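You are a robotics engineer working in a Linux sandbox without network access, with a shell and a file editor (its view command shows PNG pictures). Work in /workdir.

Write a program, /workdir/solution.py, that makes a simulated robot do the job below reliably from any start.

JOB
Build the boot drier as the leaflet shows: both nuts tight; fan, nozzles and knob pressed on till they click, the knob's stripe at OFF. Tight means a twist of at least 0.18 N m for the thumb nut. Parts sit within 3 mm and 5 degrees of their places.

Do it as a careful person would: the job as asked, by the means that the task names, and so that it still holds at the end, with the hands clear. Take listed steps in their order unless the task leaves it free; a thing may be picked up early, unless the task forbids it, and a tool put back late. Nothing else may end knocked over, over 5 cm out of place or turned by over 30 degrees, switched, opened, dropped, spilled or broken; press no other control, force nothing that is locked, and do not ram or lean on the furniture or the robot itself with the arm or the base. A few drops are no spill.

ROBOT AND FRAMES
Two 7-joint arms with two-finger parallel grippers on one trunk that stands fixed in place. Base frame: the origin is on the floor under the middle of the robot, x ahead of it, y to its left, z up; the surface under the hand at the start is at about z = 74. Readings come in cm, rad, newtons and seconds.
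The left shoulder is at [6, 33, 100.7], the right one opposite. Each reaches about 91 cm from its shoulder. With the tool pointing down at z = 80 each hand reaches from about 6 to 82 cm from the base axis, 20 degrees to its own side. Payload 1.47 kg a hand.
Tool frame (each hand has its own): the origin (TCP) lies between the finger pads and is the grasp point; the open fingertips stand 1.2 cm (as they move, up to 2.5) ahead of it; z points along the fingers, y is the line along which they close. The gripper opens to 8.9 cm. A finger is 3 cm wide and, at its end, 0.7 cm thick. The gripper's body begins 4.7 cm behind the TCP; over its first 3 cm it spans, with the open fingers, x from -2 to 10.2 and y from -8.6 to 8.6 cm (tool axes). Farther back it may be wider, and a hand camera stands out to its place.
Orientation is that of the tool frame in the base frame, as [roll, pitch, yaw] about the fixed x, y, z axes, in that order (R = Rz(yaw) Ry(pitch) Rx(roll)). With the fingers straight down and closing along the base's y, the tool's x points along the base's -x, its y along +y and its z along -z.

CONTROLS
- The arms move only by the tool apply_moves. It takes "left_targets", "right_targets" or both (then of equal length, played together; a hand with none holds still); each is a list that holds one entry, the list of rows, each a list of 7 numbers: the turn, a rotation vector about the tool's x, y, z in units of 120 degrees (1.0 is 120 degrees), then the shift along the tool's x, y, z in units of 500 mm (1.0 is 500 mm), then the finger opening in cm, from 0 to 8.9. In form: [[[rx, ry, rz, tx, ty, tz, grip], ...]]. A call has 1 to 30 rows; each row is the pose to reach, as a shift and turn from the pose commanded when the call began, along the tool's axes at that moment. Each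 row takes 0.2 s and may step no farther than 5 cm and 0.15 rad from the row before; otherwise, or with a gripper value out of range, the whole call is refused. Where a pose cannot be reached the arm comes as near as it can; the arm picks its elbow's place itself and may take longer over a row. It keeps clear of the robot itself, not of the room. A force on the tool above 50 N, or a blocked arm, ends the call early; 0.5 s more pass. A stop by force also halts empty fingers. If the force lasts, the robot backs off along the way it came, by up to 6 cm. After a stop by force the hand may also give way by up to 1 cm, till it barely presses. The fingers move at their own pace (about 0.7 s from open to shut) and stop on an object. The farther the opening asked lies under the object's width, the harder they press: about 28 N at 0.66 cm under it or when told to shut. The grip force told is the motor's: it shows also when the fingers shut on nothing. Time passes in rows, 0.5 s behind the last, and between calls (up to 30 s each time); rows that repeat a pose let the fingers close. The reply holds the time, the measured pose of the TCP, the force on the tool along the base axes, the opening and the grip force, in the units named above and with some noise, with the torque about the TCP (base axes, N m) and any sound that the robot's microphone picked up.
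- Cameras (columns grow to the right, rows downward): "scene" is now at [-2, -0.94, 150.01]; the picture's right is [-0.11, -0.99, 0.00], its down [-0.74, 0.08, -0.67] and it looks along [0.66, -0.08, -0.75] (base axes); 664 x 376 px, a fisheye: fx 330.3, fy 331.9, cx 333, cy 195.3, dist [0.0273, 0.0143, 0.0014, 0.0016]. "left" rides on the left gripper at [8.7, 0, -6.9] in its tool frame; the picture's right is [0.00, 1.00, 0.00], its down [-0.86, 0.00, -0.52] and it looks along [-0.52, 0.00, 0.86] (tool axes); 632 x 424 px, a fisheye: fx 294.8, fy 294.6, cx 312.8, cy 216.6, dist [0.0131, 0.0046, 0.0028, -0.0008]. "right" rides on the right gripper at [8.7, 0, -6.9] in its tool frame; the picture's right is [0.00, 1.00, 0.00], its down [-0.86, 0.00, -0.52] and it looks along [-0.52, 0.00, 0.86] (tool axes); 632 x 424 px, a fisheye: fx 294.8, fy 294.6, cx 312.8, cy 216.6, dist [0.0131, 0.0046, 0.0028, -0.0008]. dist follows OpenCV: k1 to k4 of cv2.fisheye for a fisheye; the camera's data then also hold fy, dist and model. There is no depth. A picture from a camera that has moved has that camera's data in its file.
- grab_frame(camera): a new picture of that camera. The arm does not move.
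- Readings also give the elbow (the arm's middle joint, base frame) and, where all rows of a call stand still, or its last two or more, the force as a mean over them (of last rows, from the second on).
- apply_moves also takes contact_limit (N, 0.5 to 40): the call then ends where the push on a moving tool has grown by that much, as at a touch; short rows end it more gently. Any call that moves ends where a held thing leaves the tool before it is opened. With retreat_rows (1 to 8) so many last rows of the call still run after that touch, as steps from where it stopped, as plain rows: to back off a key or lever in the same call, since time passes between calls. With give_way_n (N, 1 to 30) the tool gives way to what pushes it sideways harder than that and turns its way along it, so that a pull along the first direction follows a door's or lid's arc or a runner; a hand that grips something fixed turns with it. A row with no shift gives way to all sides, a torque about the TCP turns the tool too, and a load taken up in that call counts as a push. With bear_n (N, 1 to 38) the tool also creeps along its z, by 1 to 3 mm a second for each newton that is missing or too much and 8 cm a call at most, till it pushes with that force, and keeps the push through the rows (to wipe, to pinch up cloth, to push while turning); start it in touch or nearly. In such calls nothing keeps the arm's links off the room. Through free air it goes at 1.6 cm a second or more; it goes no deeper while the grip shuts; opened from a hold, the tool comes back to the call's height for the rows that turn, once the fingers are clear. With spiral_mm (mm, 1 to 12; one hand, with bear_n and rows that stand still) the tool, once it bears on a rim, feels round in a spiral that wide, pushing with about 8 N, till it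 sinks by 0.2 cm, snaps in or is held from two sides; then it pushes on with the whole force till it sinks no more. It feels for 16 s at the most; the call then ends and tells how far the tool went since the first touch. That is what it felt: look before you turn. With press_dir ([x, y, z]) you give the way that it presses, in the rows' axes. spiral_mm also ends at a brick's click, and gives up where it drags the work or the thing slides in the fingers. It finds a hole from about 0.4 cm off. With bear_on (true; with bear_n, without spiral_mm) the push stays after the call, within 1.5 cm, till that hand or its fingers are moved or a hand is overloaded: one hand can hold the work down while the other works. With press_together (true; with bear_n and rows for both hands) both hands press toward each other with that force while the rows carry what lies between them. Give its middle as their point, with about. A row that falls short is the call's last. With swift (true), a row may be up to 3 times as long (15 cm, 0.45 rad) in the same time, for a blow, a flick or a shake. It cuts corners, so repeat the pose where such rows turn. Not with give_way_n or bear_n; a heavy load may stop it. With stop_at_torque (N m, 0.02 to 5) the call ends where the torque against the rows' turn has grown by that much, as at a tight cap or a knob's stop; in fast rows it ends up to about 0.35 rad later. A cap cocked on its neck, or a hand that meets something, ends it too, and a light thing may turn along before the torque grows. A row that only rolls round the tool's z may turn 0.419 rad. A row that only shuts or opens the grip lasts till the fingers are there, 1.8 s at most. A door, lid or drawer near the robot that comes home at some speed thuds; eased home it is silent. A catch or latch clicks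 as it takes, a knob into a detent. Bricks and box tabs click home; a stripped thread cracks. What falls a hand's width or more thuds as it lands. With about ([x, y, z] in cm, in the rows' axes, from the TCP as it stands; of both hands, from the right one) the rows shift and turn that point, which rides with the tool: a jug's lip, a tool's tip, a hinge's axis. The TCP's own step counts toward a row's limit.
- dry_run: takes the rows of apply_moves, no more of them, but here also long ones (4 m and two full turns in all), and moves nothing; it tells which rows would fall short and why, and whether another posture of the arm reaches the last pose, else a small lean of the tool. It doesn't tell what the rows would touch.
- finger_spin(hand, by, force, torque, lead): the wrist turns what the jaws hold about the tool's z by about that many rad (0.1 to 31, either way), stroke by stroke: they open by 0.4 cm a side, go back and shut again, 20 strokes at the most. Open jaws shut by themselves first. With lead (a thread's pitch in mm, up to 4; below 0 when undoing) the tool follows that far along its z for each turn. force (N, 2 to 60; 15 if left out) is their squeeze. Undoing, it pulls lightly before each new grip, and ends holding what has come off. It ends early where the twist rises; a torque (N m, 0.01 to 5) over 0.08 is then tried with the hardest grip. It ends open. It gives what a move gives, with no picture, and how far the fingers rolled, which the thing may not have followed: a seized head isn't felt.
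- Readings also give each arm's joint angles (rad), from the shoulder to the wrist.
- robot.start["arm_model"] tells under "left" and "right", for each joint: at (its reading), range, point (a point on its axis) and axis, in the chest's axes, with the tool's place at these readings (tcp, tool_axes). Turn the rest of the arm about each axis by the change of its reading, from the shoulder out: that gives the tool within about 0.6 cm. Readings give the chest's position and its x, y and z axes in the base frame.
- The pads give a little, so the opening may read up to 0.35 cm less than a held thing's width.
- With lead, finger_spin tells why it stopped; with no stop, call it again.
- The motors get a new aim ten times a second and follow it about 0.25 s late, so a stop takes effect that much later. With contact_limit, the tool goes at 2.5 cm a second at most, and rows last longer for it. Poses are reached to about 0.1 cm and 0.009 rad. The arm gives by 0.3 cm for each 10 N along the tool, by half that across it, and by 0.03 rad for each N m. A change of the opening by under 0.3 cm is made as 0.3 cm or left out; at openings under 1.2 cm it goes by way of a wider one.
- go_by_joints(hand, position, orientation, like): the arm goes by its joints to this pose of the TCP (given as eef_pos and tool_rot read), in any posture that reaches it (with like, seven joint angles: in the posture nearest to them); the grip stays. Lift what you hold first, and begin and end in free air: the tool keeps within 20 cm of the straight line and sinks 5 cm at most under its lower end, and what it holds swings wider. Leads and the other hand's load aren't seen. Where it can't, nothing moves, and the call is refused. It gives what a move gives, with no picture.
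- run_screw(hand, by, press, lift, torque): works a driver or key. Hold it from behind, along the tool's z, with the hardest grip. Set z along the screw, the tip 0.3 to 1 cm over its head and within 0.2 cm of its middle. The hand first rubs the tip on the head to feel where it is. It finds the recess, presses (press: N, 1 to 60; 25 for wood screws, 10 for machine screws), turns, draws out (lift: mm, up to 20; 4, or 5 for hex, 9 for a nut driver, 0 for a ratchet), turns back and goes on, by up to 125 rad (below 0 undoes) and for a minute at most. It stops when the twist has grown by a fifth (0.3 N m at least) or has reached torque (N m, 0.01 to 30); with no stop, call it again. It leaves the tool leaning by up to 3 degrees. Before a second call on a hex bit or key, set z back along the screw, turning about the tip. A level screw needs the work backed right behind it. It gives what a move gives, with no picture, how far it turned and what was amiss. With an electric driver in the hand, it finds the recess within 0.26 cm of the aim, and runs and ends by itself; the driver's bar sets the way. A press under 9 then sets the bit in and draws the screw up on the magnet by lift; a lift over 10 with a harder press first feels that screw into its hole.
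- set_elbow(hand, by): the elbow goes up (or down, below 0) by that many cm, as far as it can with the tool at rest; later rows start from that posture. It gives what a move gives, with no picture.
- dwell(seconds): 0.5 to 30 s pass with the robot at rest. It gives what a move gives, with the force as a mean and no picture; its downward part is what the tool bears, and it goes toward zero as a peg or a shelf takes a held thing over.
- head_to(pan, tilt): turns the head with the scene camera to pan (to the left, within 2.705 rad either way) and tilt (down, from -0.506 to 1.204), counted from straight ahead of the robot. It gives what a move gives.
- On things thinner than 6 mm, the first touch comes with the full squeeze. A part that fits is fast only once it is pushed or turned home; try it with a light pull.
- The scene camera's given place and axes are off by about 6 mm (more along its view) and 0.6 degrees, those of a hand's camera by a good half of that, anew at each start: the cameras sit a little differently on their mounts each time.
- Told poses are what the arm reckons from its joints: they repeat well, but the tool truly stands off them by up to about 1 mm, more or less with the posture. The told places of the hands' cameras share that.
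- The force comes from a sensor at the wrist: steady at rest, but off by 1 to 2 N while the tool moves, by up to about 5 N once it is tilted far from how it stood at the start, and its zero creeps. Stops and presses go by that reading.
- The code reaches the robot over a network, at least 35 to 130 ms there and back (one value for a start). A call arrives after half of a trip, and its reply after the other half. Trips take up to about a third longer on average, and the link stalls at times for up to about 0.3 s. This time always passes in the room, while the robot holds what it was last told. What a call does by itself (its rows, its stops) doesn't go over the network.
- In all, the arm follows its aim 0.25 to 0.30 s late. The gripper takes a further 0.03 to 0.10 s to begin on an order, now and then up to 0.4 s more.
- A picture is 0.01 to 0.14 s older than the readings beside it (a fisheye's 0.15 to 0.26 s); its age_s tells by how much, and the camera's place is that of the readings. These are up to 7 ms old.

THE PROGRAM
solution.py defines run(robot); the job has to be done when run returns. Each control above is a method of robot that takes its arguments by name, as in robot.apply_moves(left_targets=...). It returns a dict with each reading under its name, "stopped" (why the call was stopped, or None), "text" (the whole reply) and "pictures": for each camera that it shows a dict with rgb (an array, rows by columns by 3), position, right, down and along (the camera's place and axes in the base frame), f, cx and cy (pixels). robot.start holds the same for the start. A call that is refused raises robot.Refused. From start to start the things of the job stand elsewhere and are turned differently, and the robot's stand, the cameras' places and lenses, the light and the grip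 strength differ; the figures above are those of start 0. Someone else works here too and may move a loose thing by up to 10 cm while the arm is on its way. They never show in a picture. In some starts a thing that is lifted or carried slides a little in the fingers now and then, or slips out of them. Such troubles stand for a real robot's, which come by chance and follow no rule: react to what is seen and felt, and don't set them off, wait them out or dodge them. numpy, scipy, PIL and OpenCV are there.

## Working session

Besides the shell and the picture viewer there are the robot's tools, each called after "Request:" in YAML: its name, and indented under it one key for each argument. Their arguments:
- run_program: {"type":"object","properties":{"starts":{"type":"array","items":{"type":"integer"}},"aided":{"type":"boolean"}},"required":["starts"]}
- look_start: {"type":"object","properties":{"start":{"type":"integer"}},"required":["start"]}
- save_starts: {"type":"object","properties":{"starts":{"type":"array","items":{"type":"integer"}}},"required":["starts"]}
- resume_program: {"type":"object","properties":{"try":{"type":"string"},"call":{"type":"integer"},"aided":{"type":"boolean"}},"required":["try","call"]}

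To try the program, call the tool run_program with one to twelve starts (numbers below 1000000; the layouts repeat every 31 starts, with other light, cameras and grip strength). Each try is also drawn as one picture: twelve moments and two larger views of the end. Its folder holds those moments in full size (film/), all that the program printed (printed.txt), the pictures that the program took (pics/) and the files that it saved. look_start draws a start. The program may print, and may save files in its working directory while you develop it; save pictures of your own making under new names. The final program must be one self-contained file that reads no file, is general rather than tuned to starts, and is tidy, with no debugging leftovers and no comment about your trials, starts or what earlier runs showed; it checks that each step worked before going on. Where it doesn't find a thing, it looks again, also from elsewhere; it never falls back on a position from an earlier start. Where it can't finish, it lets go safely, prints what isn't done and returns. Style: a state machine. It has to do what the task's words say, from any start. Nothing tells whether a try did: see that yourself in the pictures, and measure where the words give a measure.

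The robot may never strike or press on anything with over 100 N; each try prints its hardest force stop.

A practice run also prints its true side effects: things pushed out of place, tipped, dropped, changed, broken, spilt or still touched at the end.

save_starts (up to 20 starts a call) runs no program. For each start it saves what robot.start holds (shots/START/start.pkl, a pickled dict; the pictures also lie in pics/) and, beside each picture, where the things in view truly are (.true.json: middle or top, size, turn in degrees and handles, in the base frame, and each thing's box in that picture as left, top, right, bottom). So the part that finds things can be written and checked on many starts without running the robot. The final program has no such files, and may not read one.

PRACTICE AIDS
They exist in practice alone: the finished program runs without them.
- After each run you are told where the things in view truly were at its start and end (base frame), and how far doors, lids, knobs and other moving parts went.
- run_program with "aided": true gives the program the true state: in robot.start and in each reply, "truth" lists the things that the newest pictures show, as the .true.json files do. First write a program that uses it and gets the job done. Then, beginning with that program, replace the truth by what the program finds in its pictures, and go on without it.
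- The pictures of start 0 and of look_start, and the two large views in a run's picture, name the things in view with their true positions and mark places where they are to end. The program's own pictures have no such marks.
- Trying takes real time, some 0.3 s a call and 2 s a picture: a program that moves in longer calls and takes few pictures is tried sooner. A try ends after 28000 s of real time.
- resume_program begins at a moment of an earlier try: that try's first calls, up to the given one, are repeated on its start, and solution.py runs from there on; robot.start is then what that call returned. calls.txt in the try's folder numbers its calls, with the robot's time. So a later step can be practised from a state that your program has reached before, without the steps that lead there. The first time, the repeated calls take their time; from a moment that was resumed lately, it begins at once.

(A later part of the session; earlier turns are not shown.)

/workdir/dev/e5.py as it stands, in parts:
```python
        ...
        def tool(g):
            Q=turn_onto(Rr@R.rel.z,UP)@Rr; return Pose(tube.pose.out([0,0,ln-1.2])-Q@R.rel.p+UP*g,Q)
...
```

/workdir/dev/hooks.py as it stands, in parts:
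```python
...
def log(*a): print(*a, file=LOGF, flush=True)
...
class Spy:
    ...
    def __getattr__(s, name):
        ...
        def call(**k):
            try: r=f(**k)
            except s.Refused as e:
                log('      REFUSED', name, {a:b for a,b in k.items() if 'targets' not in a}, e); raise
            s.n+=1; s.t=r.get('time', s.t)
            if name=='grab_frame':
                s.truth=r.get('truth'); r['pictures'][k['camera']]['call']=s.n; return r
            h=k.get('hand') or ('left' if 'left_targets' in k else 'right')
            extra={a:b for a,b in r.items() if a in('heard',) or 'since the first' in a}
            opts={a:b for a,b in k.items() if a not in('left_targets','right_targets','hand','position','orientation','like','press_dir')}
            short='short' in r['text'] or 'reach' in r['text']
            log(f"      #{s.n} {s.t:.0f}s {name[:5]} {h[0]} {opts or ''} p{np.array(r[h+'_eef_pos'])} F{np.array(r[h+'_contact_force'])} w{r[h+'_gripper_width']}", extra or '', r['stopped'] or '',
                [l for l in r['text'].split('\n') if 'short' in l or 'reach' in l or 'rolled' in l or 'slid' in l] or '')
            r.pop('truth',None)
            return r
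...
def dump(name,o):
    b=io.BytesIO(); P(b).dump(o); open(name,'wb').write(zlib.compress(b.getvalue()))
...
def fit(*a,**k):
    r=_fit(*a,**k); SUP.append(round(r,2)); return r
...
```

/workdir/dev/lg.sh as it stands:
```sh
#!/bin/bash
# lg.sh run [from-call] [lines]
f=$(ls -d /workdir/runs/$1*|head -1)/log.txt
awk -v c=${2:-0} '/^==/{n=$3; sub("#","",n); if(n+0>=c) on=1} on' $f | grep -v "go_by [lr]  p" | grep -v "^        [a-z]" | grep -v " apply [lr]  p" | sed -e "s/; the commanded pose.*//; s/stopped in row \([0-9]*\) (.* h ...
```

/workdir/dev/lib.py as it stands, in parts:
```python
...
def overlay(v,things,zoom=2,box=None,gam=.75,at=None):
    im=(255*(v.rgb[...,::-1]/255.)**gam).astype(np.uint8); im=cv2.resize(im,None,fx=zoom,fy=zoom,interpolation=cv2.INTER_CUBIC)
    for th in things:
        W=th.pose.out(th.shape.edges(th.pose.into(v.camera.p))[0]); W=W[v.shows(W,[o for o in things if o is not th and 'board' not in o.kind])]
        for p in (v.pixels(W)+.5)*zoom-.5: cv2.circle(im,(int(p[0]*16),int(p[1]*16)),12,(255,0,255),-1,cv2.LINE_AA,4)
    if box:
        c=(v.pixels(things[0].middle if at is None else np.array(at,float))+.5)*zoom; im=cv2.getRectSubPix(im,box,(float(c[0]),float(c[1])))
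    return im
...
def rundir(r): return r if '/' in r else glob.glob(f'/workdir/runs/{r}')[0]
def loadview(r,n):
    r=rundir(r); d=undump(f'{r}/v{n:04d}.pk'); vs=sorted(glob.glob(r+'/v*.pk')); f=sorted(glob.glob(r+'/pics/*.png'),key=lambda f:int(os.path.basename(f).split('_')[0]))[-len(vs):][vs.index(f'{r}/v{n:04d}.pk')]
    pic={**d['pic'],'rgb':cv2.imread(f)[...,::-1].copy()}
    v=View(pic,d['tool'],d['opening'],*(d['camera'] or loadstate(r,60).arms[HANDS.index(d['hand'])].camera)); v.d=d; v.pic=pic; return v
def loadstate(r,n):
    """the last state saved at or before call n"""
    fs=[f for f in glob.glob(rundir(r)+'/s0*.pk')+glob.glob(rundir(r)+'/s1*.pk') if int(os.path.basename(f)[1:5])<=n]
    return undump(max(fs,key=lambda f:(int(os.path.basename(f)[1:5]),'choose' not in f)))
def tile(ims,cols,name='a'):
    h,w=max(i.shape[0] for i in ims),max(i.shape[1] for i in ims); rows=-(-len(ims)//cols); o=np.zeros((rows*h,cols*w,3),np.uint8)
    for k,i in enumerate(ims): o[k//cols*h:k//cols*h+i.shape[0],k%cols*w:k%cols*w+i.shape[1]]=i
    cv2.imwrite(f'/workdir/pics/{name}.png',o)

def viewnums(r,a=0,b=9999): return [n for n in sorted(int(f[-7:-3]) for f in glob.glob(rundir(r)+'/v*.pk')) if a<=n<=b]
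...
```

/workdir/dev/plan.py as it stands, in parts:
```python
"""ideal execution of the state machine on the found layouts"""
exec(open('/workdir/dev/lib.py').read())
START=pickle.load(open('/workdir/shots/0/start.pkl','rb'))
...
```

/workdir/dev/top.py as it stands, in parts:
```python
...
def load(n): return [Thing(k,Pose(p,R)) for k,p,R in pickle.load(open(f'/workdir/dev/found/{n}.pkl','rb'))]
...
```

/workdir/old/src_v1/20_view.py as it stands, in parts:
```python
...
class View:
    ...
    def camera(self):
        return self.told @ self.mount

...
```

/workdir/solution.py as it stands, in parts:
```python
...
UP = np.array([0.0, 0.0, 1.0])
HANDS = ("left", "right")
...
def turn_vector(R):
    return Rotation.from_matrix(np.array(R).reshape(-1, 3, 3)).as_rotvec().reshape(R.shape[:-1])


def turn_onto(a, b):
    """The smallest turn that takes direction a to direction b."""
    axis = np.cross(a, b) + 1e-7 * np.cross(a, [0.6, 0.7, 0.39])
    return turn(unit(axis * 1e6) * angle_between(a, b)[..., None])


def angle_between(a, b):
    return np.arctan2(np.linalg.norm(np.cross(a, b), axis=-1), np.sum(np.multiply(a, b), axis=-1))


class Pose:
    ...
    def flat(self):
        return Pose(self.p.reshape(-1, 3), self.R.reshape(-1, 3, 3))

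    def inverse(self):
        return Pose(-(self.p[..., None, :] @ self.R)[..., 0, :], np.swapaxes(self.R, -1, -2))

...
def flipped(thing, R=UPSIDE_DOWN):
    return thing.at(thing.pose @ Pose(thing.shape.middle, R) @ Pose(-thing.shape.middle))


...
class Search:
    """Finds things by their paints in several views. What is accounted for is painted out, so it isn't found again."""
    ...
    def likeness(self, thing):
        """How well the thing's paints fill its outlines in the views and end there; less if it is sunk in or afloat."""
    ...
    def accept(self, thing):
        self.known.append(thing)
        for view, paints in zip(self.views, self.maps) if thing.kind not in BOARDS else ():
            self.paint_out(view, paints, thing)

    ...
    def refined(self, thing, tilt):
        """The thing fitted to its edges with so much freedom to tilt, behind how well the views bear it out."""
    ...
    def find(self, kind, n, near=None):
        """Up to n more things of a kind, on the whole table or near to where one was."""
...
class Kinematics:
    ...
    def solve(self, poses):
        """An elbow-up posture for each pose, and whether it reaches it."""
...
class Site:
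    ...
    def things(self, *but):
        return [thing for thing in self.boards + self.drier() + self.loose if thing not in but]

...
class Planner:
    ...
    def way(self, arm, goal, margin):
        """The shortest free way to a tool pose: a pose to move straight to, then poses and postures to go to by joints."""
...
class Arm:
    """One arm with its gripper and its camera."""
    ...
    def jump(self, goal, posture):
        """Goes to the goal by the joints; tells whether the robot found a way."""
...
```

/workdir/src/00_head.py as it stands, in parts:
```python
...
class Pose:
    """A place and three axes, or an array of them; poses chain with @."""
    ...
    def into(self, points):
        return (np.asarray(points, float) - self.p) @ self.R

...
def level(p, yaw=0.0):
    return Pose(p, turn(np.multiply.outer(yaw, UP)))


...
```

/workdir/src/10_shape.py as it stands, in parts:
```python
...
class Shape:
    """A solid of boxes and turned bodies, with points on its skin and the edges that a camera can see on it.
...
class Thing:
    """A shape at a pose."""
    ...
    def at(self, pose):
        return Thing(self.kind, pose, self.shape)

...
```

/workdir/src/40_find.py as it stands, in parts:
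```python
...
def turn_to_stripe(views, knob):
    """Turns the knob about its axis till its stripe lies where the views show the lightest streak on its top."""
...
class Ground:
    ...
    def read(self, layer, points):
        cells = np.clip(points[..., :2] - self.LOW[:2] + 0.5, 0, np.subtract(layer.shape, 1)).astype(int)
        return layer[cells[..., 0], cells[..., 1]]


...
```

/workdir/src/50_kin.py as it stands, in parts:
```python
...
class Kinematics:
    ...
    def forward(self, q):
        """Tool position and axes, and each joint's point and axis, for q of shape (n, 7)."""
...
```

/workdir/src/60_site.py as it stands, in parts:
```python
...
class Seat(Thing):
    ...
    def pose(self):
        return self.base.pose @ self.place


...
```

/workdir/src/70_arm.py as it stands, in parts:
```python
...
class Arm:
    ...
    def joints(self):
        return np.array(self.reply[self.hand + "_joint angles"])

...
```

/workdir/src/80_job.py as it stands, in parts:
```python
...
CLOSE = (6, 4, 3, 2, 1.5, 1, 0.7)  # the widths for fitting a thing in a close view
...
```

```bash
cd /workdir && dev/lg.sh 016_start1 256 200 | grep -v confirm | cut -c1-210 | head -64; grep -h "finge" runs/016_start5/log.txt | cut -c1-420
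```

```text
== insert #260 542s
 #261 544s apply r {cl3} p[ 55.66 -12.82 84.59] F[ 0.1 -0.4 -0.8] w2.6 TOUCH5
 height [0.0s] 0.73
 height [0.0s] 0.73
 #262 562s apply r {'bear_n': 6, 'spiral_mm': 3.5} p[ 55.27 -12.94 83.72] F[ 1.7 -4.3 6.5] w2.55 {'went': [-0.33, -0.1, -0.07]} 
 height [0.0s] -0.14
 height [0.0s] -0.14
== release #263 563s
== verify #266 567s
 seen_height [0.2s] 0.65 sup [0.59, 0.59, 0.77, 0.76, 0.76, 0.76] nut [ 55.32 -12.94 80.77] tilt 0.1 yaw 96.3 | err [ 0.02 0.06 -0.63] T 0 yaw -103.0
== tighten #267 567s
 seen_height [0.4s] 0.63 sup [0.59, 0.59, 0.7, 0.7, 0.7, 0.7] nut [ 55.29 -12.86 80.76] tilt 0.1 yaw 96.3 | err [-0.01 0.14 -0.64] T 0 yaw -103.0
 #270 571s apply r {cl5} p[ 55.3 -12.85 83.68] F[ 0.4 -0.3 -0.4] w3.75 
 #271 635s finge r {'by': 20, 'force': 15, 'torque': 0.25, 'lead': 1.0} p[ 55.2 -13.06 83.52] F[ 0.1 -0.2 -0.7] w3.89 ['fingers rolled: 19.722']
 #272 695s finge r {'by': 20, 'force': 15, 'torque': 0.25, 'lead': 1.0} p[ 55.28 -13.09 83.39] F[ 0. -0.3 -0.5] w3.89 ['fingers rolled: 15.708']
 #273 721s finge r {'by': 20, 'force': 15, 'torque': 0.25, 'lead': 1.0} p[ 55.25 -13.13 83.35] F[-0.1 -0.3 -0.4] w3.92 the twist at the wrist rose to the torque asked for ['fingers rolled: 2.653']
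 seen_height [0.3s] 0.01 sup [0.59, 0.59, 0.75, 0.75, 0.75, 0.27] nut [ 55.2 -13.12 80.77] tilt 0.1 yaw 96.1 | err [-0.1 -0.12 -0.03] T 0 yaw -134.0
 build_in [1.0s] NONE
== inspect #275 723s
 find_again [1.4s] True moved [-0.07 -0.18 -0. ] nozzle [ 56.86 -21.07 76.7 ] tilt 90.0 yaw -0.2 | err [-0.04 0.03 0.1 ] T 90 yaw 1.0
 set_aside [1.9s] nozzle right tool tilt 0/15 from [ 56.85 -23.47 76.7 ] to [52.5 22.87 76.7 ] spot tilt 90 width 4.8 open 6.0 holdcost 1.4 hold p [ 1.69 -0. 2.4 ]
== pick #280 734s
 #284 746s apply r {cl8} p[ 56.88 -21.09 83.88] F[ 0.2 -0.3 -0.6] w5.99 
 #286 750s apply r {cl6} p[ 56.85 -21.16 78.54] F[ 0.8 -0.6 2.4] w5.99 
 #287 750s apply r {cl6} p[ 56.79 -21.2 78.37] F[ 1.2 -0.8 1.9] w6.05 
 #289 754s apply r {cl15} p[ 56.73 -21.2 81.25] F[ 0.2 -0.2 -0.7] w4.79 
== carry #289 754s
 refit_load [0.9s] sup 0.54 best 0.69 shift [-0.28 -0.04 0.24] turn [ 0.03 -0. -0.03] nozzle [53.84 20.92 79.68] tilt 90.1 yaw -140.7 | err [ 0.04 -0.18 -0.22] T 91 yaw -139.0
 #293 764s apply r {cl6} p[53.9 20.89 79.61] F[ 0.1 -0.4 -0.9] w4.79 
== set_down #293 764s
 #294 766s apply r {cl3} p[53.84 20.9 78.6 ] F[ 0.2 -0.4 -0.4] w4.79 
== release #294 766s
 build_in [1.6s] nut right tool tilt 0/0 from [ 56.11 -17.74 74. ] to [53.11 6.37 80.71] SEAT width 2.54 open 3.7 holdcost 1.2 hold p [0.6 0. 3.04]
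== pick #296 769s
 #300 778s apply r {cl8} p[ 56.06 -17.13 82.54] F[ 0.1 -0.2 -0.6] w3.72 
 #302 782s apply r {cl6} p[ 56.36 -17.59 77.23] F[-1.1 -0.7 3.3] w3.75 
 #303 782s apply r {cl6} p[ 56.38 -17.61 77.23] F[-1.1 -1.5 6.5] w3.75 
 #305 786s apply r {cl15} p[ 56.25 -17.58 79.85] F[ 0.3 -0.3 -1. ] w2.52 
 #306 787s apply r {cl15} p[ 56.32 -17.64 80.05] F[ 0. -0.3 -1.2] w2.52 
== carry #306 787s
 refit_load [0.8s] sup 0.27 best 0.59 shift [-0.23 -0.02 -0.13] turn [-0.01 14.88 0. ] nut [52.98 6.2 84.99] tilt 14.8 yaw -128.7 | err [ 0.18 0.1 -0.31] T 158 yaw -59.0
 refit_seat [0.3s] sup [0.5, 0.5] goal [53.08 6.47 80.68] moved [-0.03 0.1 -0.03]
 #310 794s apply r {cl6} p[53.24 6.65 85.61] F[-0.2 -0.5 -1.5] w2.52 
 refit_load [0.8s] sup 0.53 best 0.55 shift [ 0.01 -0.01 -0.01] turn [-0.01 -0.05 0. ] nut [53.12 6.48 83.14] tilt 0.1 yaw -128.8 | err [ 0.12 0.08 -0.36] T 172 yaw -60.0
 refit_seat [0.3s] sup [0.48, 0.48] goal [53.07 6.48 80.69] moved [-0.01 0.01 0.01]
 #312 797s apply r {cl6} p[53.24 6.62 84.95] F[ 0.2 -0.2 -0.7] w2.52 
== insert #312 797s
 #313 799s apply r {cl3} p[53.24 6.66 83.63] F[ 0.3 0.3 -0.8] w2.52 
 height [0.0s] -0.28
 height [0.0s] -0.28
== release #313 799s
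== verify #315 802s
 seen_height [0.6s] -0.47 sup [0.57, 0.57, 0.82, 0.39, 0.4, 0.16] nut [53.02 6.43 80.72] tilt 0.1 yaw 96.1 | err [-0.08 -0.07 -0.08] T 180 yaw -54.0
== tighten #316 802s
 seen_height [0.3s] -0.35 sup [0.56, 0.56, 0.8, 0.69, 0.36, 0.18] nut [53.07 6.39 80.75] tilt 0.1 yaw 96.2 | err [-0.03 -0.11 -0.05] T 180 yaw -54.0
 #321 814s apply l {cl5} p[53.06 6.37 82.69] F[0.1 1.2 0.4] w3.72 
 #322 879s finge l {'by': 20, 'force': 15, 'torque': 0.25, 'lead': 1.0} p[52.92 6.33 82.89] F[0. 1.1 0.5] w3.89 ['fingers rolled: 19.024']
 #323 938s finge l {'by': 20, 'force': 15, 'torque': 0.25, 'lead': 1.0} p[52.78 6.37 83.11] F[0. 1.3 0.1] w3.92 ['fingers rolled: 15.708']
 #324 999s finge l {'by': 20, 'force': 15, 'torque': 0.25, 'lead': 1.0} p[52.85 6.37 83.31] F[ 0. 1.2 -0.1] w3.84 ['fingers rolled: 15.708']
== tighten #325 1000s
 #328 1008s apply l {cl8} p[53.1 6.34 86.77] F[ 0. 0.9 -0.2] w3.84 
 seen_height [0.2s] -0.32 sup [0.55, 0.55, 0.66, 0.35, 0.35, 0.16] nut [53.01 6.35 80.76] tilt 0.1 yaw 96.3 | err [ 0.01 -0.05 -0.04] T 180 yaw -69.0
 #330 1011s apply l {cl5} p[53.04 6.32 82.72] F[0.1 0.8 0. ] w3.84 
 #331 1073s finge l {'by': 20, 'force': 15, 'torque': 0.25, 'lead': 1.0} p[52.8 6.4 82.88] F[0.1 0.9 0.2] w3.81 ['fingers rolled: 19.024']
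      #148 357s finge r {'by': 20, 'force': 15, 'torque': 0.25, 'lead': 1.0} p[55.9  -8.45 83.43] F[-0.5  0.1 -0.1] w3.81   ['fingers rolled: 19.024']
      #149 417s finge r {'by': 20, 'force': 15, 'torque': 0.25, 'lead': 1.0} p[55.84 -8.51 83.25] F[-0.5 -0.1 -0.2] w3.81   ['fingers rolled: 15.708']
      #150 449s finge r {'by': 20, 'force': 15, 'torque': 0.25, 'lead': 1.0} p[55.94 -8.47 83.25] F[ 0.  -0.1 -0.2] w3.81  the twist at the wrist rose to the torque asked for ['fingers rolled: 3.194']
      #174 550s finge l {'by': 20, 'force': 15, 'torque': 0.25, 'lead': 1.0} p[56.48 11.08 83.57] F[0.1 0.3 0.3] w3.89   ['fingers rolled: 18.85']
      #175 610s finge l {'by': 20, 'force': 15, 'torque': 0.25, 'lead': 1.0} p[56.51 11.07 83.41] F[0.1 0.2 0.3] w3.89   ['fingers rolled: 15.708']
      #176 643s finge l {'by': 20, 'force': 15, 'torque': 0.25, 'lead': 1.0} p[56.5  11.09 83.37] F[0.  0.1 0.4] w3.89  the twist at the wrist rose to the torque asked for ['fingers rolled: 3.595']
```

```bash
cd /workdir && cat > /tmp/a.py <<'EOF'
exec(open('dev/lib.py').read())
import re,ast
cases=[]
for r in ('016_start12','016_start17','016_start2'):
    call=0; first=True
    for l in open(rundir(r)+'/log.txt'):
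        m=re.search(r'#(\d+)',l)
        if m: call=int(m[1]); last=l
        if 'REFUSED' in l and first:
            first=False
            k=ast.literal_eval(l[l.index('{'):l.index('}')+1]); j=loadstate(r,call); a=j.arms[1]
            print(r,call,last[:100].strip()); print(' from',a.pose.p,a.joints,'\n to  ',np.array(k['position']),np.array(k['like']), 'other',j.arms[0].pose.p)
            q=np.linspace(a.joints,k['like'],9); p=a.kinematics.forward(q)[0]; print(' path',p.T)
            cases.append((a.pose.p.tolist(),a.reply['right_tool_rot'],a.joints.tolist(),k))
pickle.dump(cases,open('/tmp/cases.pk','wb'))
ims=[]
for n in (240,242,244):
    try: v=loadview('016_start1',n)
    except Exception as e: continue
    t=Thing('nut',Pose((56.11,-17.74,74)))
    ims+= [overlay(v,[t],zoom=4,box=(400,400)),overlay(v,[],zoom=4,box=(400,400),at=t.middle)]
print(viewnums('016_start1',236,312))
for n in (309,311):
    v=loadview('016_start1',n); l=v.d['load']; h=l.at(v.tool@l.pose)
    ims+=[overlay(v,[h],zoom=2,box=(400,400))]
tile(ims,4)
EOF
python3 /tmp/a.py; dev/lg.sh 016_start9 234 32 | grep -v confirm | cut -c1-200
```

```text
016_start12 322 == carry #322 932s cpu 175 wall 2336
 from [ 45.51 -17.87  81.39] [ 0.28  0.19 -0.01  2.27  0.3   0.84  0.8 ] 
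 to   [ 53.98  -2.14 105.08] [ 0.15  0.33 -0.    1.79  1.3   1.51 -2.13] other [ 38.13  45.94 110.  ]
 path [[ 45.56  46.07  46.75  47.62  48.69  49.91  51.26  52.64  53.98]
 [-17.86 -16.01 -13.89 -11.6   -9.27  -7.03  -5.02  -3.35  -2.14]
 [ 81.45  82.84  84.62  86.84  89.53  92.72  96.4  100.54 105.08]]
016_start17 341 #341 982s apply r  p[ 46.62 -27.21  92.4 ] F[ 0.1  0.2 -0.9] w3.49
 from [ 54.26 -26.15  81.35] [0.07 0.41 0.01 1.94 0.18 1.01 0.53] 
 to   [ 61.84 -15.1  105.09] [-0.1   0.44  0.    1.64  1.26  1.58 -2.1 ] other [ 37.96  46.02 110.  ]
 path [[ 54.26  54.43  54.89  55.63  56.63  57.84  59.17  60.54  61.84]
 [-26.13 -24.6  -22.87 -21.07 -19.31 -17.73 -16.44 -15.54 -15.1 ]
 [ 81.31  82.73  84.54  86.79  89.53  92.74  96.44 100.57 105.09]]
016_start2 361 == carry #361 1050s cpu 186 wall 2644
 from [ 50.42 -18.63  81.57] [0.09 0.22 0.06 2.31 0.85 0.69 1.09] 
 to   [ 46.24   2.08 105.76] [ 0.38 -0.02  0.    2.09  1.19  1.13 -1.92] other [ 37.96  45.98 109.99]
 path [[ 50.4   50.77  50.92  50.83  50.48  49.85  48.94  47.73  46.24]
 [-18.61 -15.97 -13.27 -10.55  -7.85  -5.19  -2.63  -0.19   2.08]
 [ 81.55  84.03  86.68  89.49  92.46  95.58  98.85 102.25 105.76]]
[238, 242, 245, 250, 257, 259, 267, 269, 275, 278, 280, 285, 292, 301, 309, 311]
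== carry #234 719s
 #237 729s apply r {cl8} p[60. 6.32 98.2 ] F[-0.2 -0.7 0.3] w2.81 
 refit_load [1.2s] sup 0.52 best 0.53 shift [ 0.05 -0.02 0.02] turn [-0.12 0.47 -0.03] long tube [60.09 6.56 92.61] tilt 0.4 yaw -106.0 | err [ 0.09 -0.04 0.01] T 0 yaw -20.0
 refit_seat [0.2s] sup [0.68, 0.68] goal [60.07 6.53 80.05] moved [-0. 0.06 0.02]
 #239 732s apply r {cl6} p[60. 6.3 96.55] F[-0.7 -0.5 0.3] w2.81 
 refit_load [1.2s] sup 0.56 best 0.57 shift [ 0.04 -0. 0.02] turn [-0.09 0.39 -0.02] long tube [60.09 6.58 90.95] tilt 0.6 yaw -105.9 | err [ 0.09 -0.02 -0.05] T 0 yaw -20.0
 refit_seat [0.2s] sup [0.7, 0.7] goal [60.04 6.48 80.05] moved [-0.02 -0.05 0. ]
 #241 735s apply r {cl6} p[59.96 6.25 95.91] F[-0.3 -0.4 0.4] w2.81 
== insert #241 735s
 #242 736s apply r {cl4} p[59.99 6.29 95.67] F[-0.5 -0.4 1.3] w2.81 TOUCH6
 height [0.0s] 2.42
 height [0.0s] 2.42
 #243 754s apply r {'bear_n': 10, 'spiral_mm': 3.5} p[59.95 6.32 95.6 ] F[-0.2 -1. 8.1] w2.81 {'went': [-0.04, 0.02, -0.05]} 
 height [0.0s] 2.35
 height [0.0s] 2.35
 #245 756s apply r {cl15} p[59.79 6.31 97.73] F[-0.7 -0.5 0.2] w2.81 
 #246 757s apply r {cl15} p[59.98 6.21 98.27] F[-0.5 -0.9 0.1] w2.81 
== carry #246 757s
 refit_load [1.2s] sup 0.43 best 0.51 shift [-0.13 -0.02 -0.04] turn [ 0.18 -1.76 0.05] long tube [59.97 6.29 92.66] tilt 1.9 yaw -105.7 | err [ 0.17 -0.01 -0.04] T 3 yaw -20.0
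 refit_seat [0.2s] sup [0.71, 0.71] goal [60.06 6.52 80.05] moved [ 0.02 0.03 -0. ]
 #249 761s apply r {cl6} p[59.97 6.24 96.53] F[-0.5 -0.6 0.5] w2.81 
 refit_load [0.8s] sup 0.53 best 0.54 shift [ 0.01 -0. -0.01] turn [ 0.09 -0.04 0.03] long tube [60.03 6.52 90.95] tilt 0.1 yaw -105.7 | err [ 0.13 0.02 -0.05] T 1 yaw -20.0
 refit_seat [0.1s] sup [0.7, 0.7] goal [60.05 6.52 80.05] moved [-0.01 0.01 0. ]
 #251 763s apply r {cl6} p[60. 6.23 95.94] F[-0.6 -0.6 -0.2] w2.81 
== insert #251 763s
 #252 768s apply r {cl4} p[60.02 6.25 93.23] F[-0.8 -0.5 1. ] w2.81 TOUCH21
 height [0.0s] 0.00
 height [0.0s] 0.00
```

View /workdir/pics/a.png

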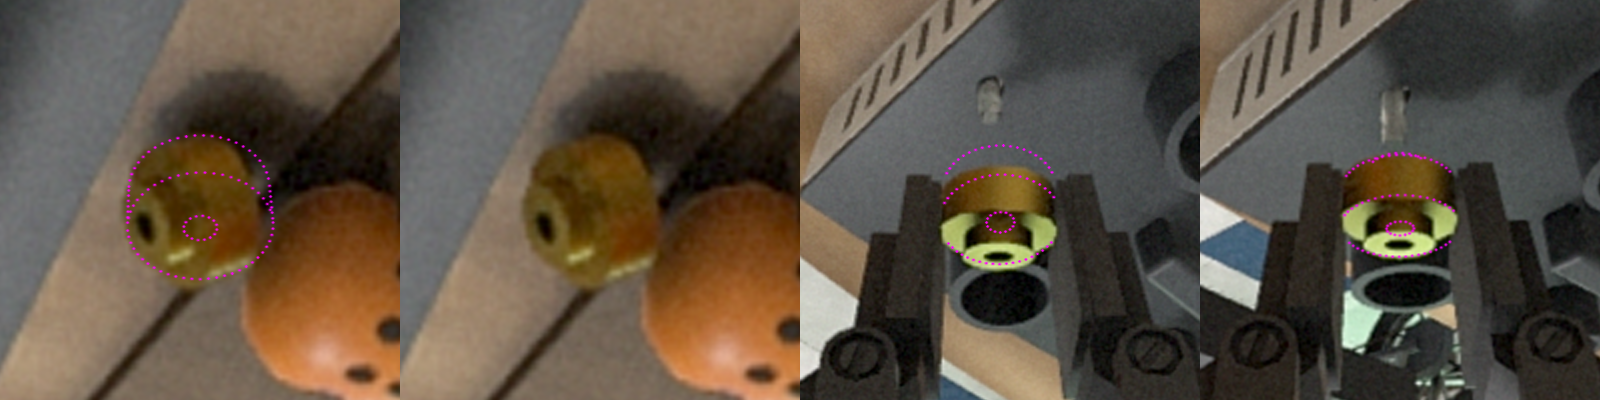

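```bash
cd /workdir && python3 - <<'EOF'
import pickle,glob
cases=pickle.load(open('/tmp/cases.pk','rb'))
src='\n\n'.join(open(f).read() for f in sorted(glob.glob('src/*.py')) if f<'src/80')
src+=f'''
CASES={cases!r}
np.set_printoptions(precision=2,suppress=True,linewidth=200)
def run(robot):
    L,a=[Arm(robot,h) for h in HANDS]
    L.jump(L.rest,L.kinematics.solve(L.rest.flat())[0][0])
    def go(q,like=True,label=''):
        p,R=a.kinematics.forward(np.array(q)[None])[:2]
        k=dict(hand='right',position=p[0].tolist(),orientation=Rotation.from_matrix(R[0]).as_euler('xyz').tolist())
        if like: k['like']=list(map(float,q))
        try: a.reply=robot.go_by_joints(**k); print(label,'ok',a.joints,a.reply['time'],a.reply['stopped']); return True
        except robot.Refused as e: print(label,'REFUSED',np.array(q),e); return False
    for p,rot,q0,k in CASES[:2]:
        q0,q1=np.array(q0),np.array(k['like'])
        go(q0+[0,-.25,0,0,0,0,0],label='pre'); go(q0,label='start')
        if go(q1,label='whole'): continue
        for s in (.25,.5,.75,.9,1): go(q0+(q1-q0)*s,label=str(s))
        go(q1,False,'nolike')
        p,R=a.kinematics.forward(q1[None])[:2]; way=a.pose.inverse()@Pose(p[0],R[0])
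        print(robot.dry_run(right_targets=[[np.r_[turn_vector(way.R)/2.094,way.p/50,8.9].tolist()]])['text'][:600])
        go(q0+(q1-q0)*.5,label='back')
'''
open('solution.py','w').write(src)
EOF
cat > /tmp/a.py <<'EOF'
exec(open('dev/lib.py').read())
j=loadstate('016_start1',238); V=[loadview('016_start1',n) for n in (242,245)]
part=min(j.site.loose,key=lambda p:np.linalg.norm(p.middle-(56,-17.6,75)))
s=Search(V,j.site.ground)
for o in j.site.things(part): s.accept(o)
s2=Search(V,j.site.ground)
for o in j.site.things(part): s2.accept(o)
b=s2.find('nut',1,part)[0]; print('now',b.middle,b.pose.z,s.refined(b,1e-3)[0])
k=np.arange(20)+.5; z=1-k/10; A=np.c_[np.sqrt(1-z*z)*np.cos(2.4*k),np.sqrt(1-z*z)*np.sin(2.4*k),z]
t=time.time(); res=[s.refined(flipped(b,R),.25) for R in turn_onto(UP,A)]; print(time.time()-t)
for v,th in sorted(res,key=lambda r:-r[0])[:6]: print(round(v,3),th.middle,th.pose.z,np.degrees(angle_between(th.pose.z,UP)).round(),round(s.likeness(th),2))
EOF
python3 /tmp/a.py
```

```text
now [ 56.04 -17.25  75.27] [ 0.45 -0.89  0.  ] 0.391906756570176
0.901726245880127
0.48 [ 56.05 -17.46  75.28] [ 0.28 -0.78 -0.56] 124.0 0.62
0.416 [ 56.01 -17.87  74.83] [0.45 0.51 0.73] 43.0 0.58
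0.414 [ 55.84 -17.46  75.27] [ 0.78 -0.63  0.  ] 90.0 0.65
0.402 [ 56.05 -17.59  75.37] [ 0.46 -0.23 -0.85] 149.0 0.62
0.399 [ 55.8  -17.57  74.95] [ 0.91 -0.34  0.25] 76.0 0.6
0.395 [ 56.01 -17.69  74.87] [ 0.39 -0.08  0.92] 24.0 0.58
```

Request:
run_program:
  starts: [12]

```text
start 12: the program ran to its end; ended at 22 s after 7 calls; force stops 1, the hardest at 50 N; side effects: none; picture: runs/017_start12/film.png
truly, at the start (base frame, cm): boot drier base middle [49.3, 6.1, 77.8], turned -91.0 degrees; charcoal filter middle [31.2, 38.6, 77.1], turned -10.0 degrees; charcoal filter middle [35.3, 39.4, 77.1], turned 2.0 degrees; drier cover middle [56.7, 31.9, 77.1], turned -89.0 degrees; short air tube middle [52.0, -13.5, 80.0], turned -90.0 degrees; long air tube middle [59.0, -13.5, 82.5], turned -90.0 degrees; short air tube middle [57.3, -38.6, 79.1], turned 36.0 degrees; long air tube middle [59.0, -20.5, 82.5], turned -90.0 degrees; fan wheel middle [38.8, 27.2, 76.6], turned -88.0 degrees; thumb nut middle [35.7, -25.2, 75.6], turned 141.0 degrees; thumb nut middle [55.5, -32.1, 75.6], turned 119.0 degrees; air nozzle middle [45.9, -10.4, 76.7], turned -56.0 degrees; air nozzle middle [36.0, -9.8, 76.7], turned 106.0 degrees; air nozzle middle [45.1, -17.0, 76.7], turned 137.0 degrees; air nozzle middle [36.4, -17.0, 76.7], turned 89.0 degrees; timer knob middle [41.3, -36.2, 75.0], turned 64.0 degrees
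truly, at the end (base frame, cm): boot drier base middle [49.3, 6.1, 77.8], turned -91.0 degrees; charcoal filter middle [31.2, 38.6, 77.1], turned -10.0 degrees; charcoal filter middle [35.3, 39.4, 77.1], turned 2.0 degrees; drier cover middle [56.7, 31.9, 77.1], turned -89.0 degrees; short air tube middle [51.9, -13.6, 80.0], turned -76.0 degrees; long air tube middle [59.0, -13.5, 82.5], turned -90.0 degrees; short air tube middle [57.3, -38.6, 79.1], turned 36.0 degrees; long air tube middle [59.0, -20.5, 82.5], turned -93.0 degrees; fan wheel middle [38.8, 27.2, 76.6], turned -88.0 degrees; thumb nut middle [35.7, -25.2, 75.6], turned 141.0 degrees; thumb nut middle [55.5, -32.1, 75.6], turned 119.0 degrees; air nozzle middle [44.3, -11.4, 76.7], turned -147.0 degrees; air nozzle middle [34.3, -10.3, 76.7], turned -163.0 degrees; air nozzle middle [44.9, -17.2, 76.7], turned -133.0 degrees; air nozzle middle [36.7, -17.0, 76.7], turned 3.0 degrees; timer knob middle [41.3, -36.2, 75.0], turned 64.0 degrees
pre ok [ 0.48 -0.06 -0.21  2.27  0.28  0.84  0.81] 8.1 None
start ok [ 0.29  0.19 -0.01  2.27  0.3   0.84  0.8 ] 9.3 None
whole ok [ 0.16  0.34 -0.01  1.78  1.3   1.52 -2.13] 13.4 None
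pre ok [0.08 0.16 0.   1.94 0.19 1.01 0.53] 17.2 None
start ok [0.07 0.24 0.   1.93 0.2  1.02 0.52] 18.3 stopped (right hand): the force on the tool passed its limit at 50 N (the readings are from after the stop); the commanded pose is now the measured one
whole ok [-0.14  0.43  0.04  1.64  1.24  1.57 -2.1 ] 22.1 None
```

```bash
cd /workdir && cat > /tmp/a.py <<'EOF'
exec(open('dev/lib.py').read())
ims=[]; D=[]
STRIPE=Shape([(WHITE,-0.61,0,0.67,0.17,2.0,2.01)],pitch=.06)
for s in (2,5,9,12,17):
    r=f'016_start{s}'; L=open(rundir(r)+'/log.txt').read().split('\n')
    import re
    i=[k for k,l in enumerate(L) if 'build_in' in l and 'knob' in l][0]; c0=int(re.search(r'#(\d+)',L[i+1])[1])
    for n in viewnums(r,c0,c0+20):
        v=loadview(r,n); T=[t for t in v.d['truth'] if t['name']=='timer knob']
        if not T: continue
        t=T[0]; k=Thing('knob',level(np.array(t['centre'])-UP,np.radians(t['yaw'])))
        if np.linalg.norm(k.middle-v.camera.p)>20: continue
        fit([v],k,[.2,.2,.1,.003,.003,.02],(),CLOSE)
        a=k.at(k.pose); turn_to_stripe([v],a)
        st=Thing('stripe',k.pose@level(0*UP,.06),STRIPE); sup=fit([v],st,[.1,.1,.003,.003,.003,.2],(),(3,2,1.5,1,.7))
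        w=lambda y:(np.degrees(y)-t['yaw']+180)%360-180
        print(s,n,'held' if v.d['load'] else '    ',f'dist {np.linalg.norm(k.middle-v.camera.p):.0f} rel {np.degrees((v.tool.inverse()@k.pose).yaw):.0f} streak {w(a.pose.yaw):.1f} stripe {w(st.pose.yaw):.1f} sup {sup:.2f} off',k.pose.into(st.middle))
        if v.d['load'] and len(ims)<2*(1+(2,5,9,12,17).index(s)): ims+=[overlay(v,[k],zoom=3,box=(300,300),gam=.7),overlay(v,[],zoom=3,box=(300,300),gam=.7,at=k.middle)]
tile(ims[::2]+ims[1::2],5)
EOF
python3 /tmp/a.py
```

```text
2 192      dist 18 rel -99 streak 0.4 stripe 0.5 sup 0.86 off [-0.62 -0.01  2.01]
2 199 held dist 13 rel -99 streak -1.2 stripe -1.1 sup 0.81 off [-0.62  0.01  2.01]
2 201 held dist 13 rel -99 streak -1.1 stripe -1.2 sup 0.82 off [-0.62  0.01  2.01]
2 209      dist 18 rel -99 streak -0.5 stripe 0.6 sup 0.86 off [-0.63 -0.    2.01]
5 184      dist 20 rel -58 streak 0.4 stripe 0.6 sup 0.85 off [-0.65 -0.01  2.01]
5 187      dist 17 rel 100 streak 1.5 stripe 0.1 sup 0.85 off [-0.64 -0.01  2.  ]
5 194 held dist 12 rel 102 streak 2.4 stripe -0.0 sup 0.82 off [-0.64 -0.03  2.  ]
5 196 held dist 12 rel 103 streak 2.4 stripe 0.5 sup 0.83 off [-0.64 -0.03  2.  ]
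5 202      dist 17 rel 103 streak 1.2 stripe -0.3 sup 0.86 off [-0.63 -0.01  2.  ]
9 186      dist 17 rel 80 streak 1.5 stripe -0.2 sup 0.81 off [-0.6 -0.   2. ]
9 193 held dist 13 rel 81 streak 3.3 stripe -0.3 sup 0.82 off [-0.66 -0.03  2.  ]
9 195 held dist 13 rel 80 streak 3.7 stripe -0.5 sup 0.85 off [-0.66 -0.04  2.01]
9 201      dist 17 rel 81 streak 1.6 stripe 0.6 sup 0.85 off [-0.65 -0.01  2.  ]
12 190      dist 17 rel -101 streak -1.1 stripe 0.4 sup 0.79 off [-0.61  0.01  2.01]
12 196 held dist 13 rel -101 streak -1.1 stripe 2.5 sup 0.80 off [-0.62 -0.    2.01]
12 198 held dist 13 rel -101 streak -1.4 stripe 1.8 sup 0.76 off [-0.64 -0.    2.01]
12 204      dist 17 rel -101 streak -2.8 stripe -0.2 sup 0.86 off [-0.63  0.02  2.01]
17 191      dist 18 rel 102 streak 1.9 stripe 0.3 sup 0.86 off [-0.64 -0.01  2.  ]
17 198 held dist 13 rel 101 streak 4.1 stripe 0.7 sup 0.73 off [-0.65 -0.05  2.  ]
17 200 held dist 13 rel 101 streak 3.4 stripe -0.2 sup 0.76 off [-0.65 -0.04  2.  ]
17 208      dist 18 rel 101 streak 1.3 stripe -0.2 sup 0.75 off [-0.62 -0.01  2.  ]
```

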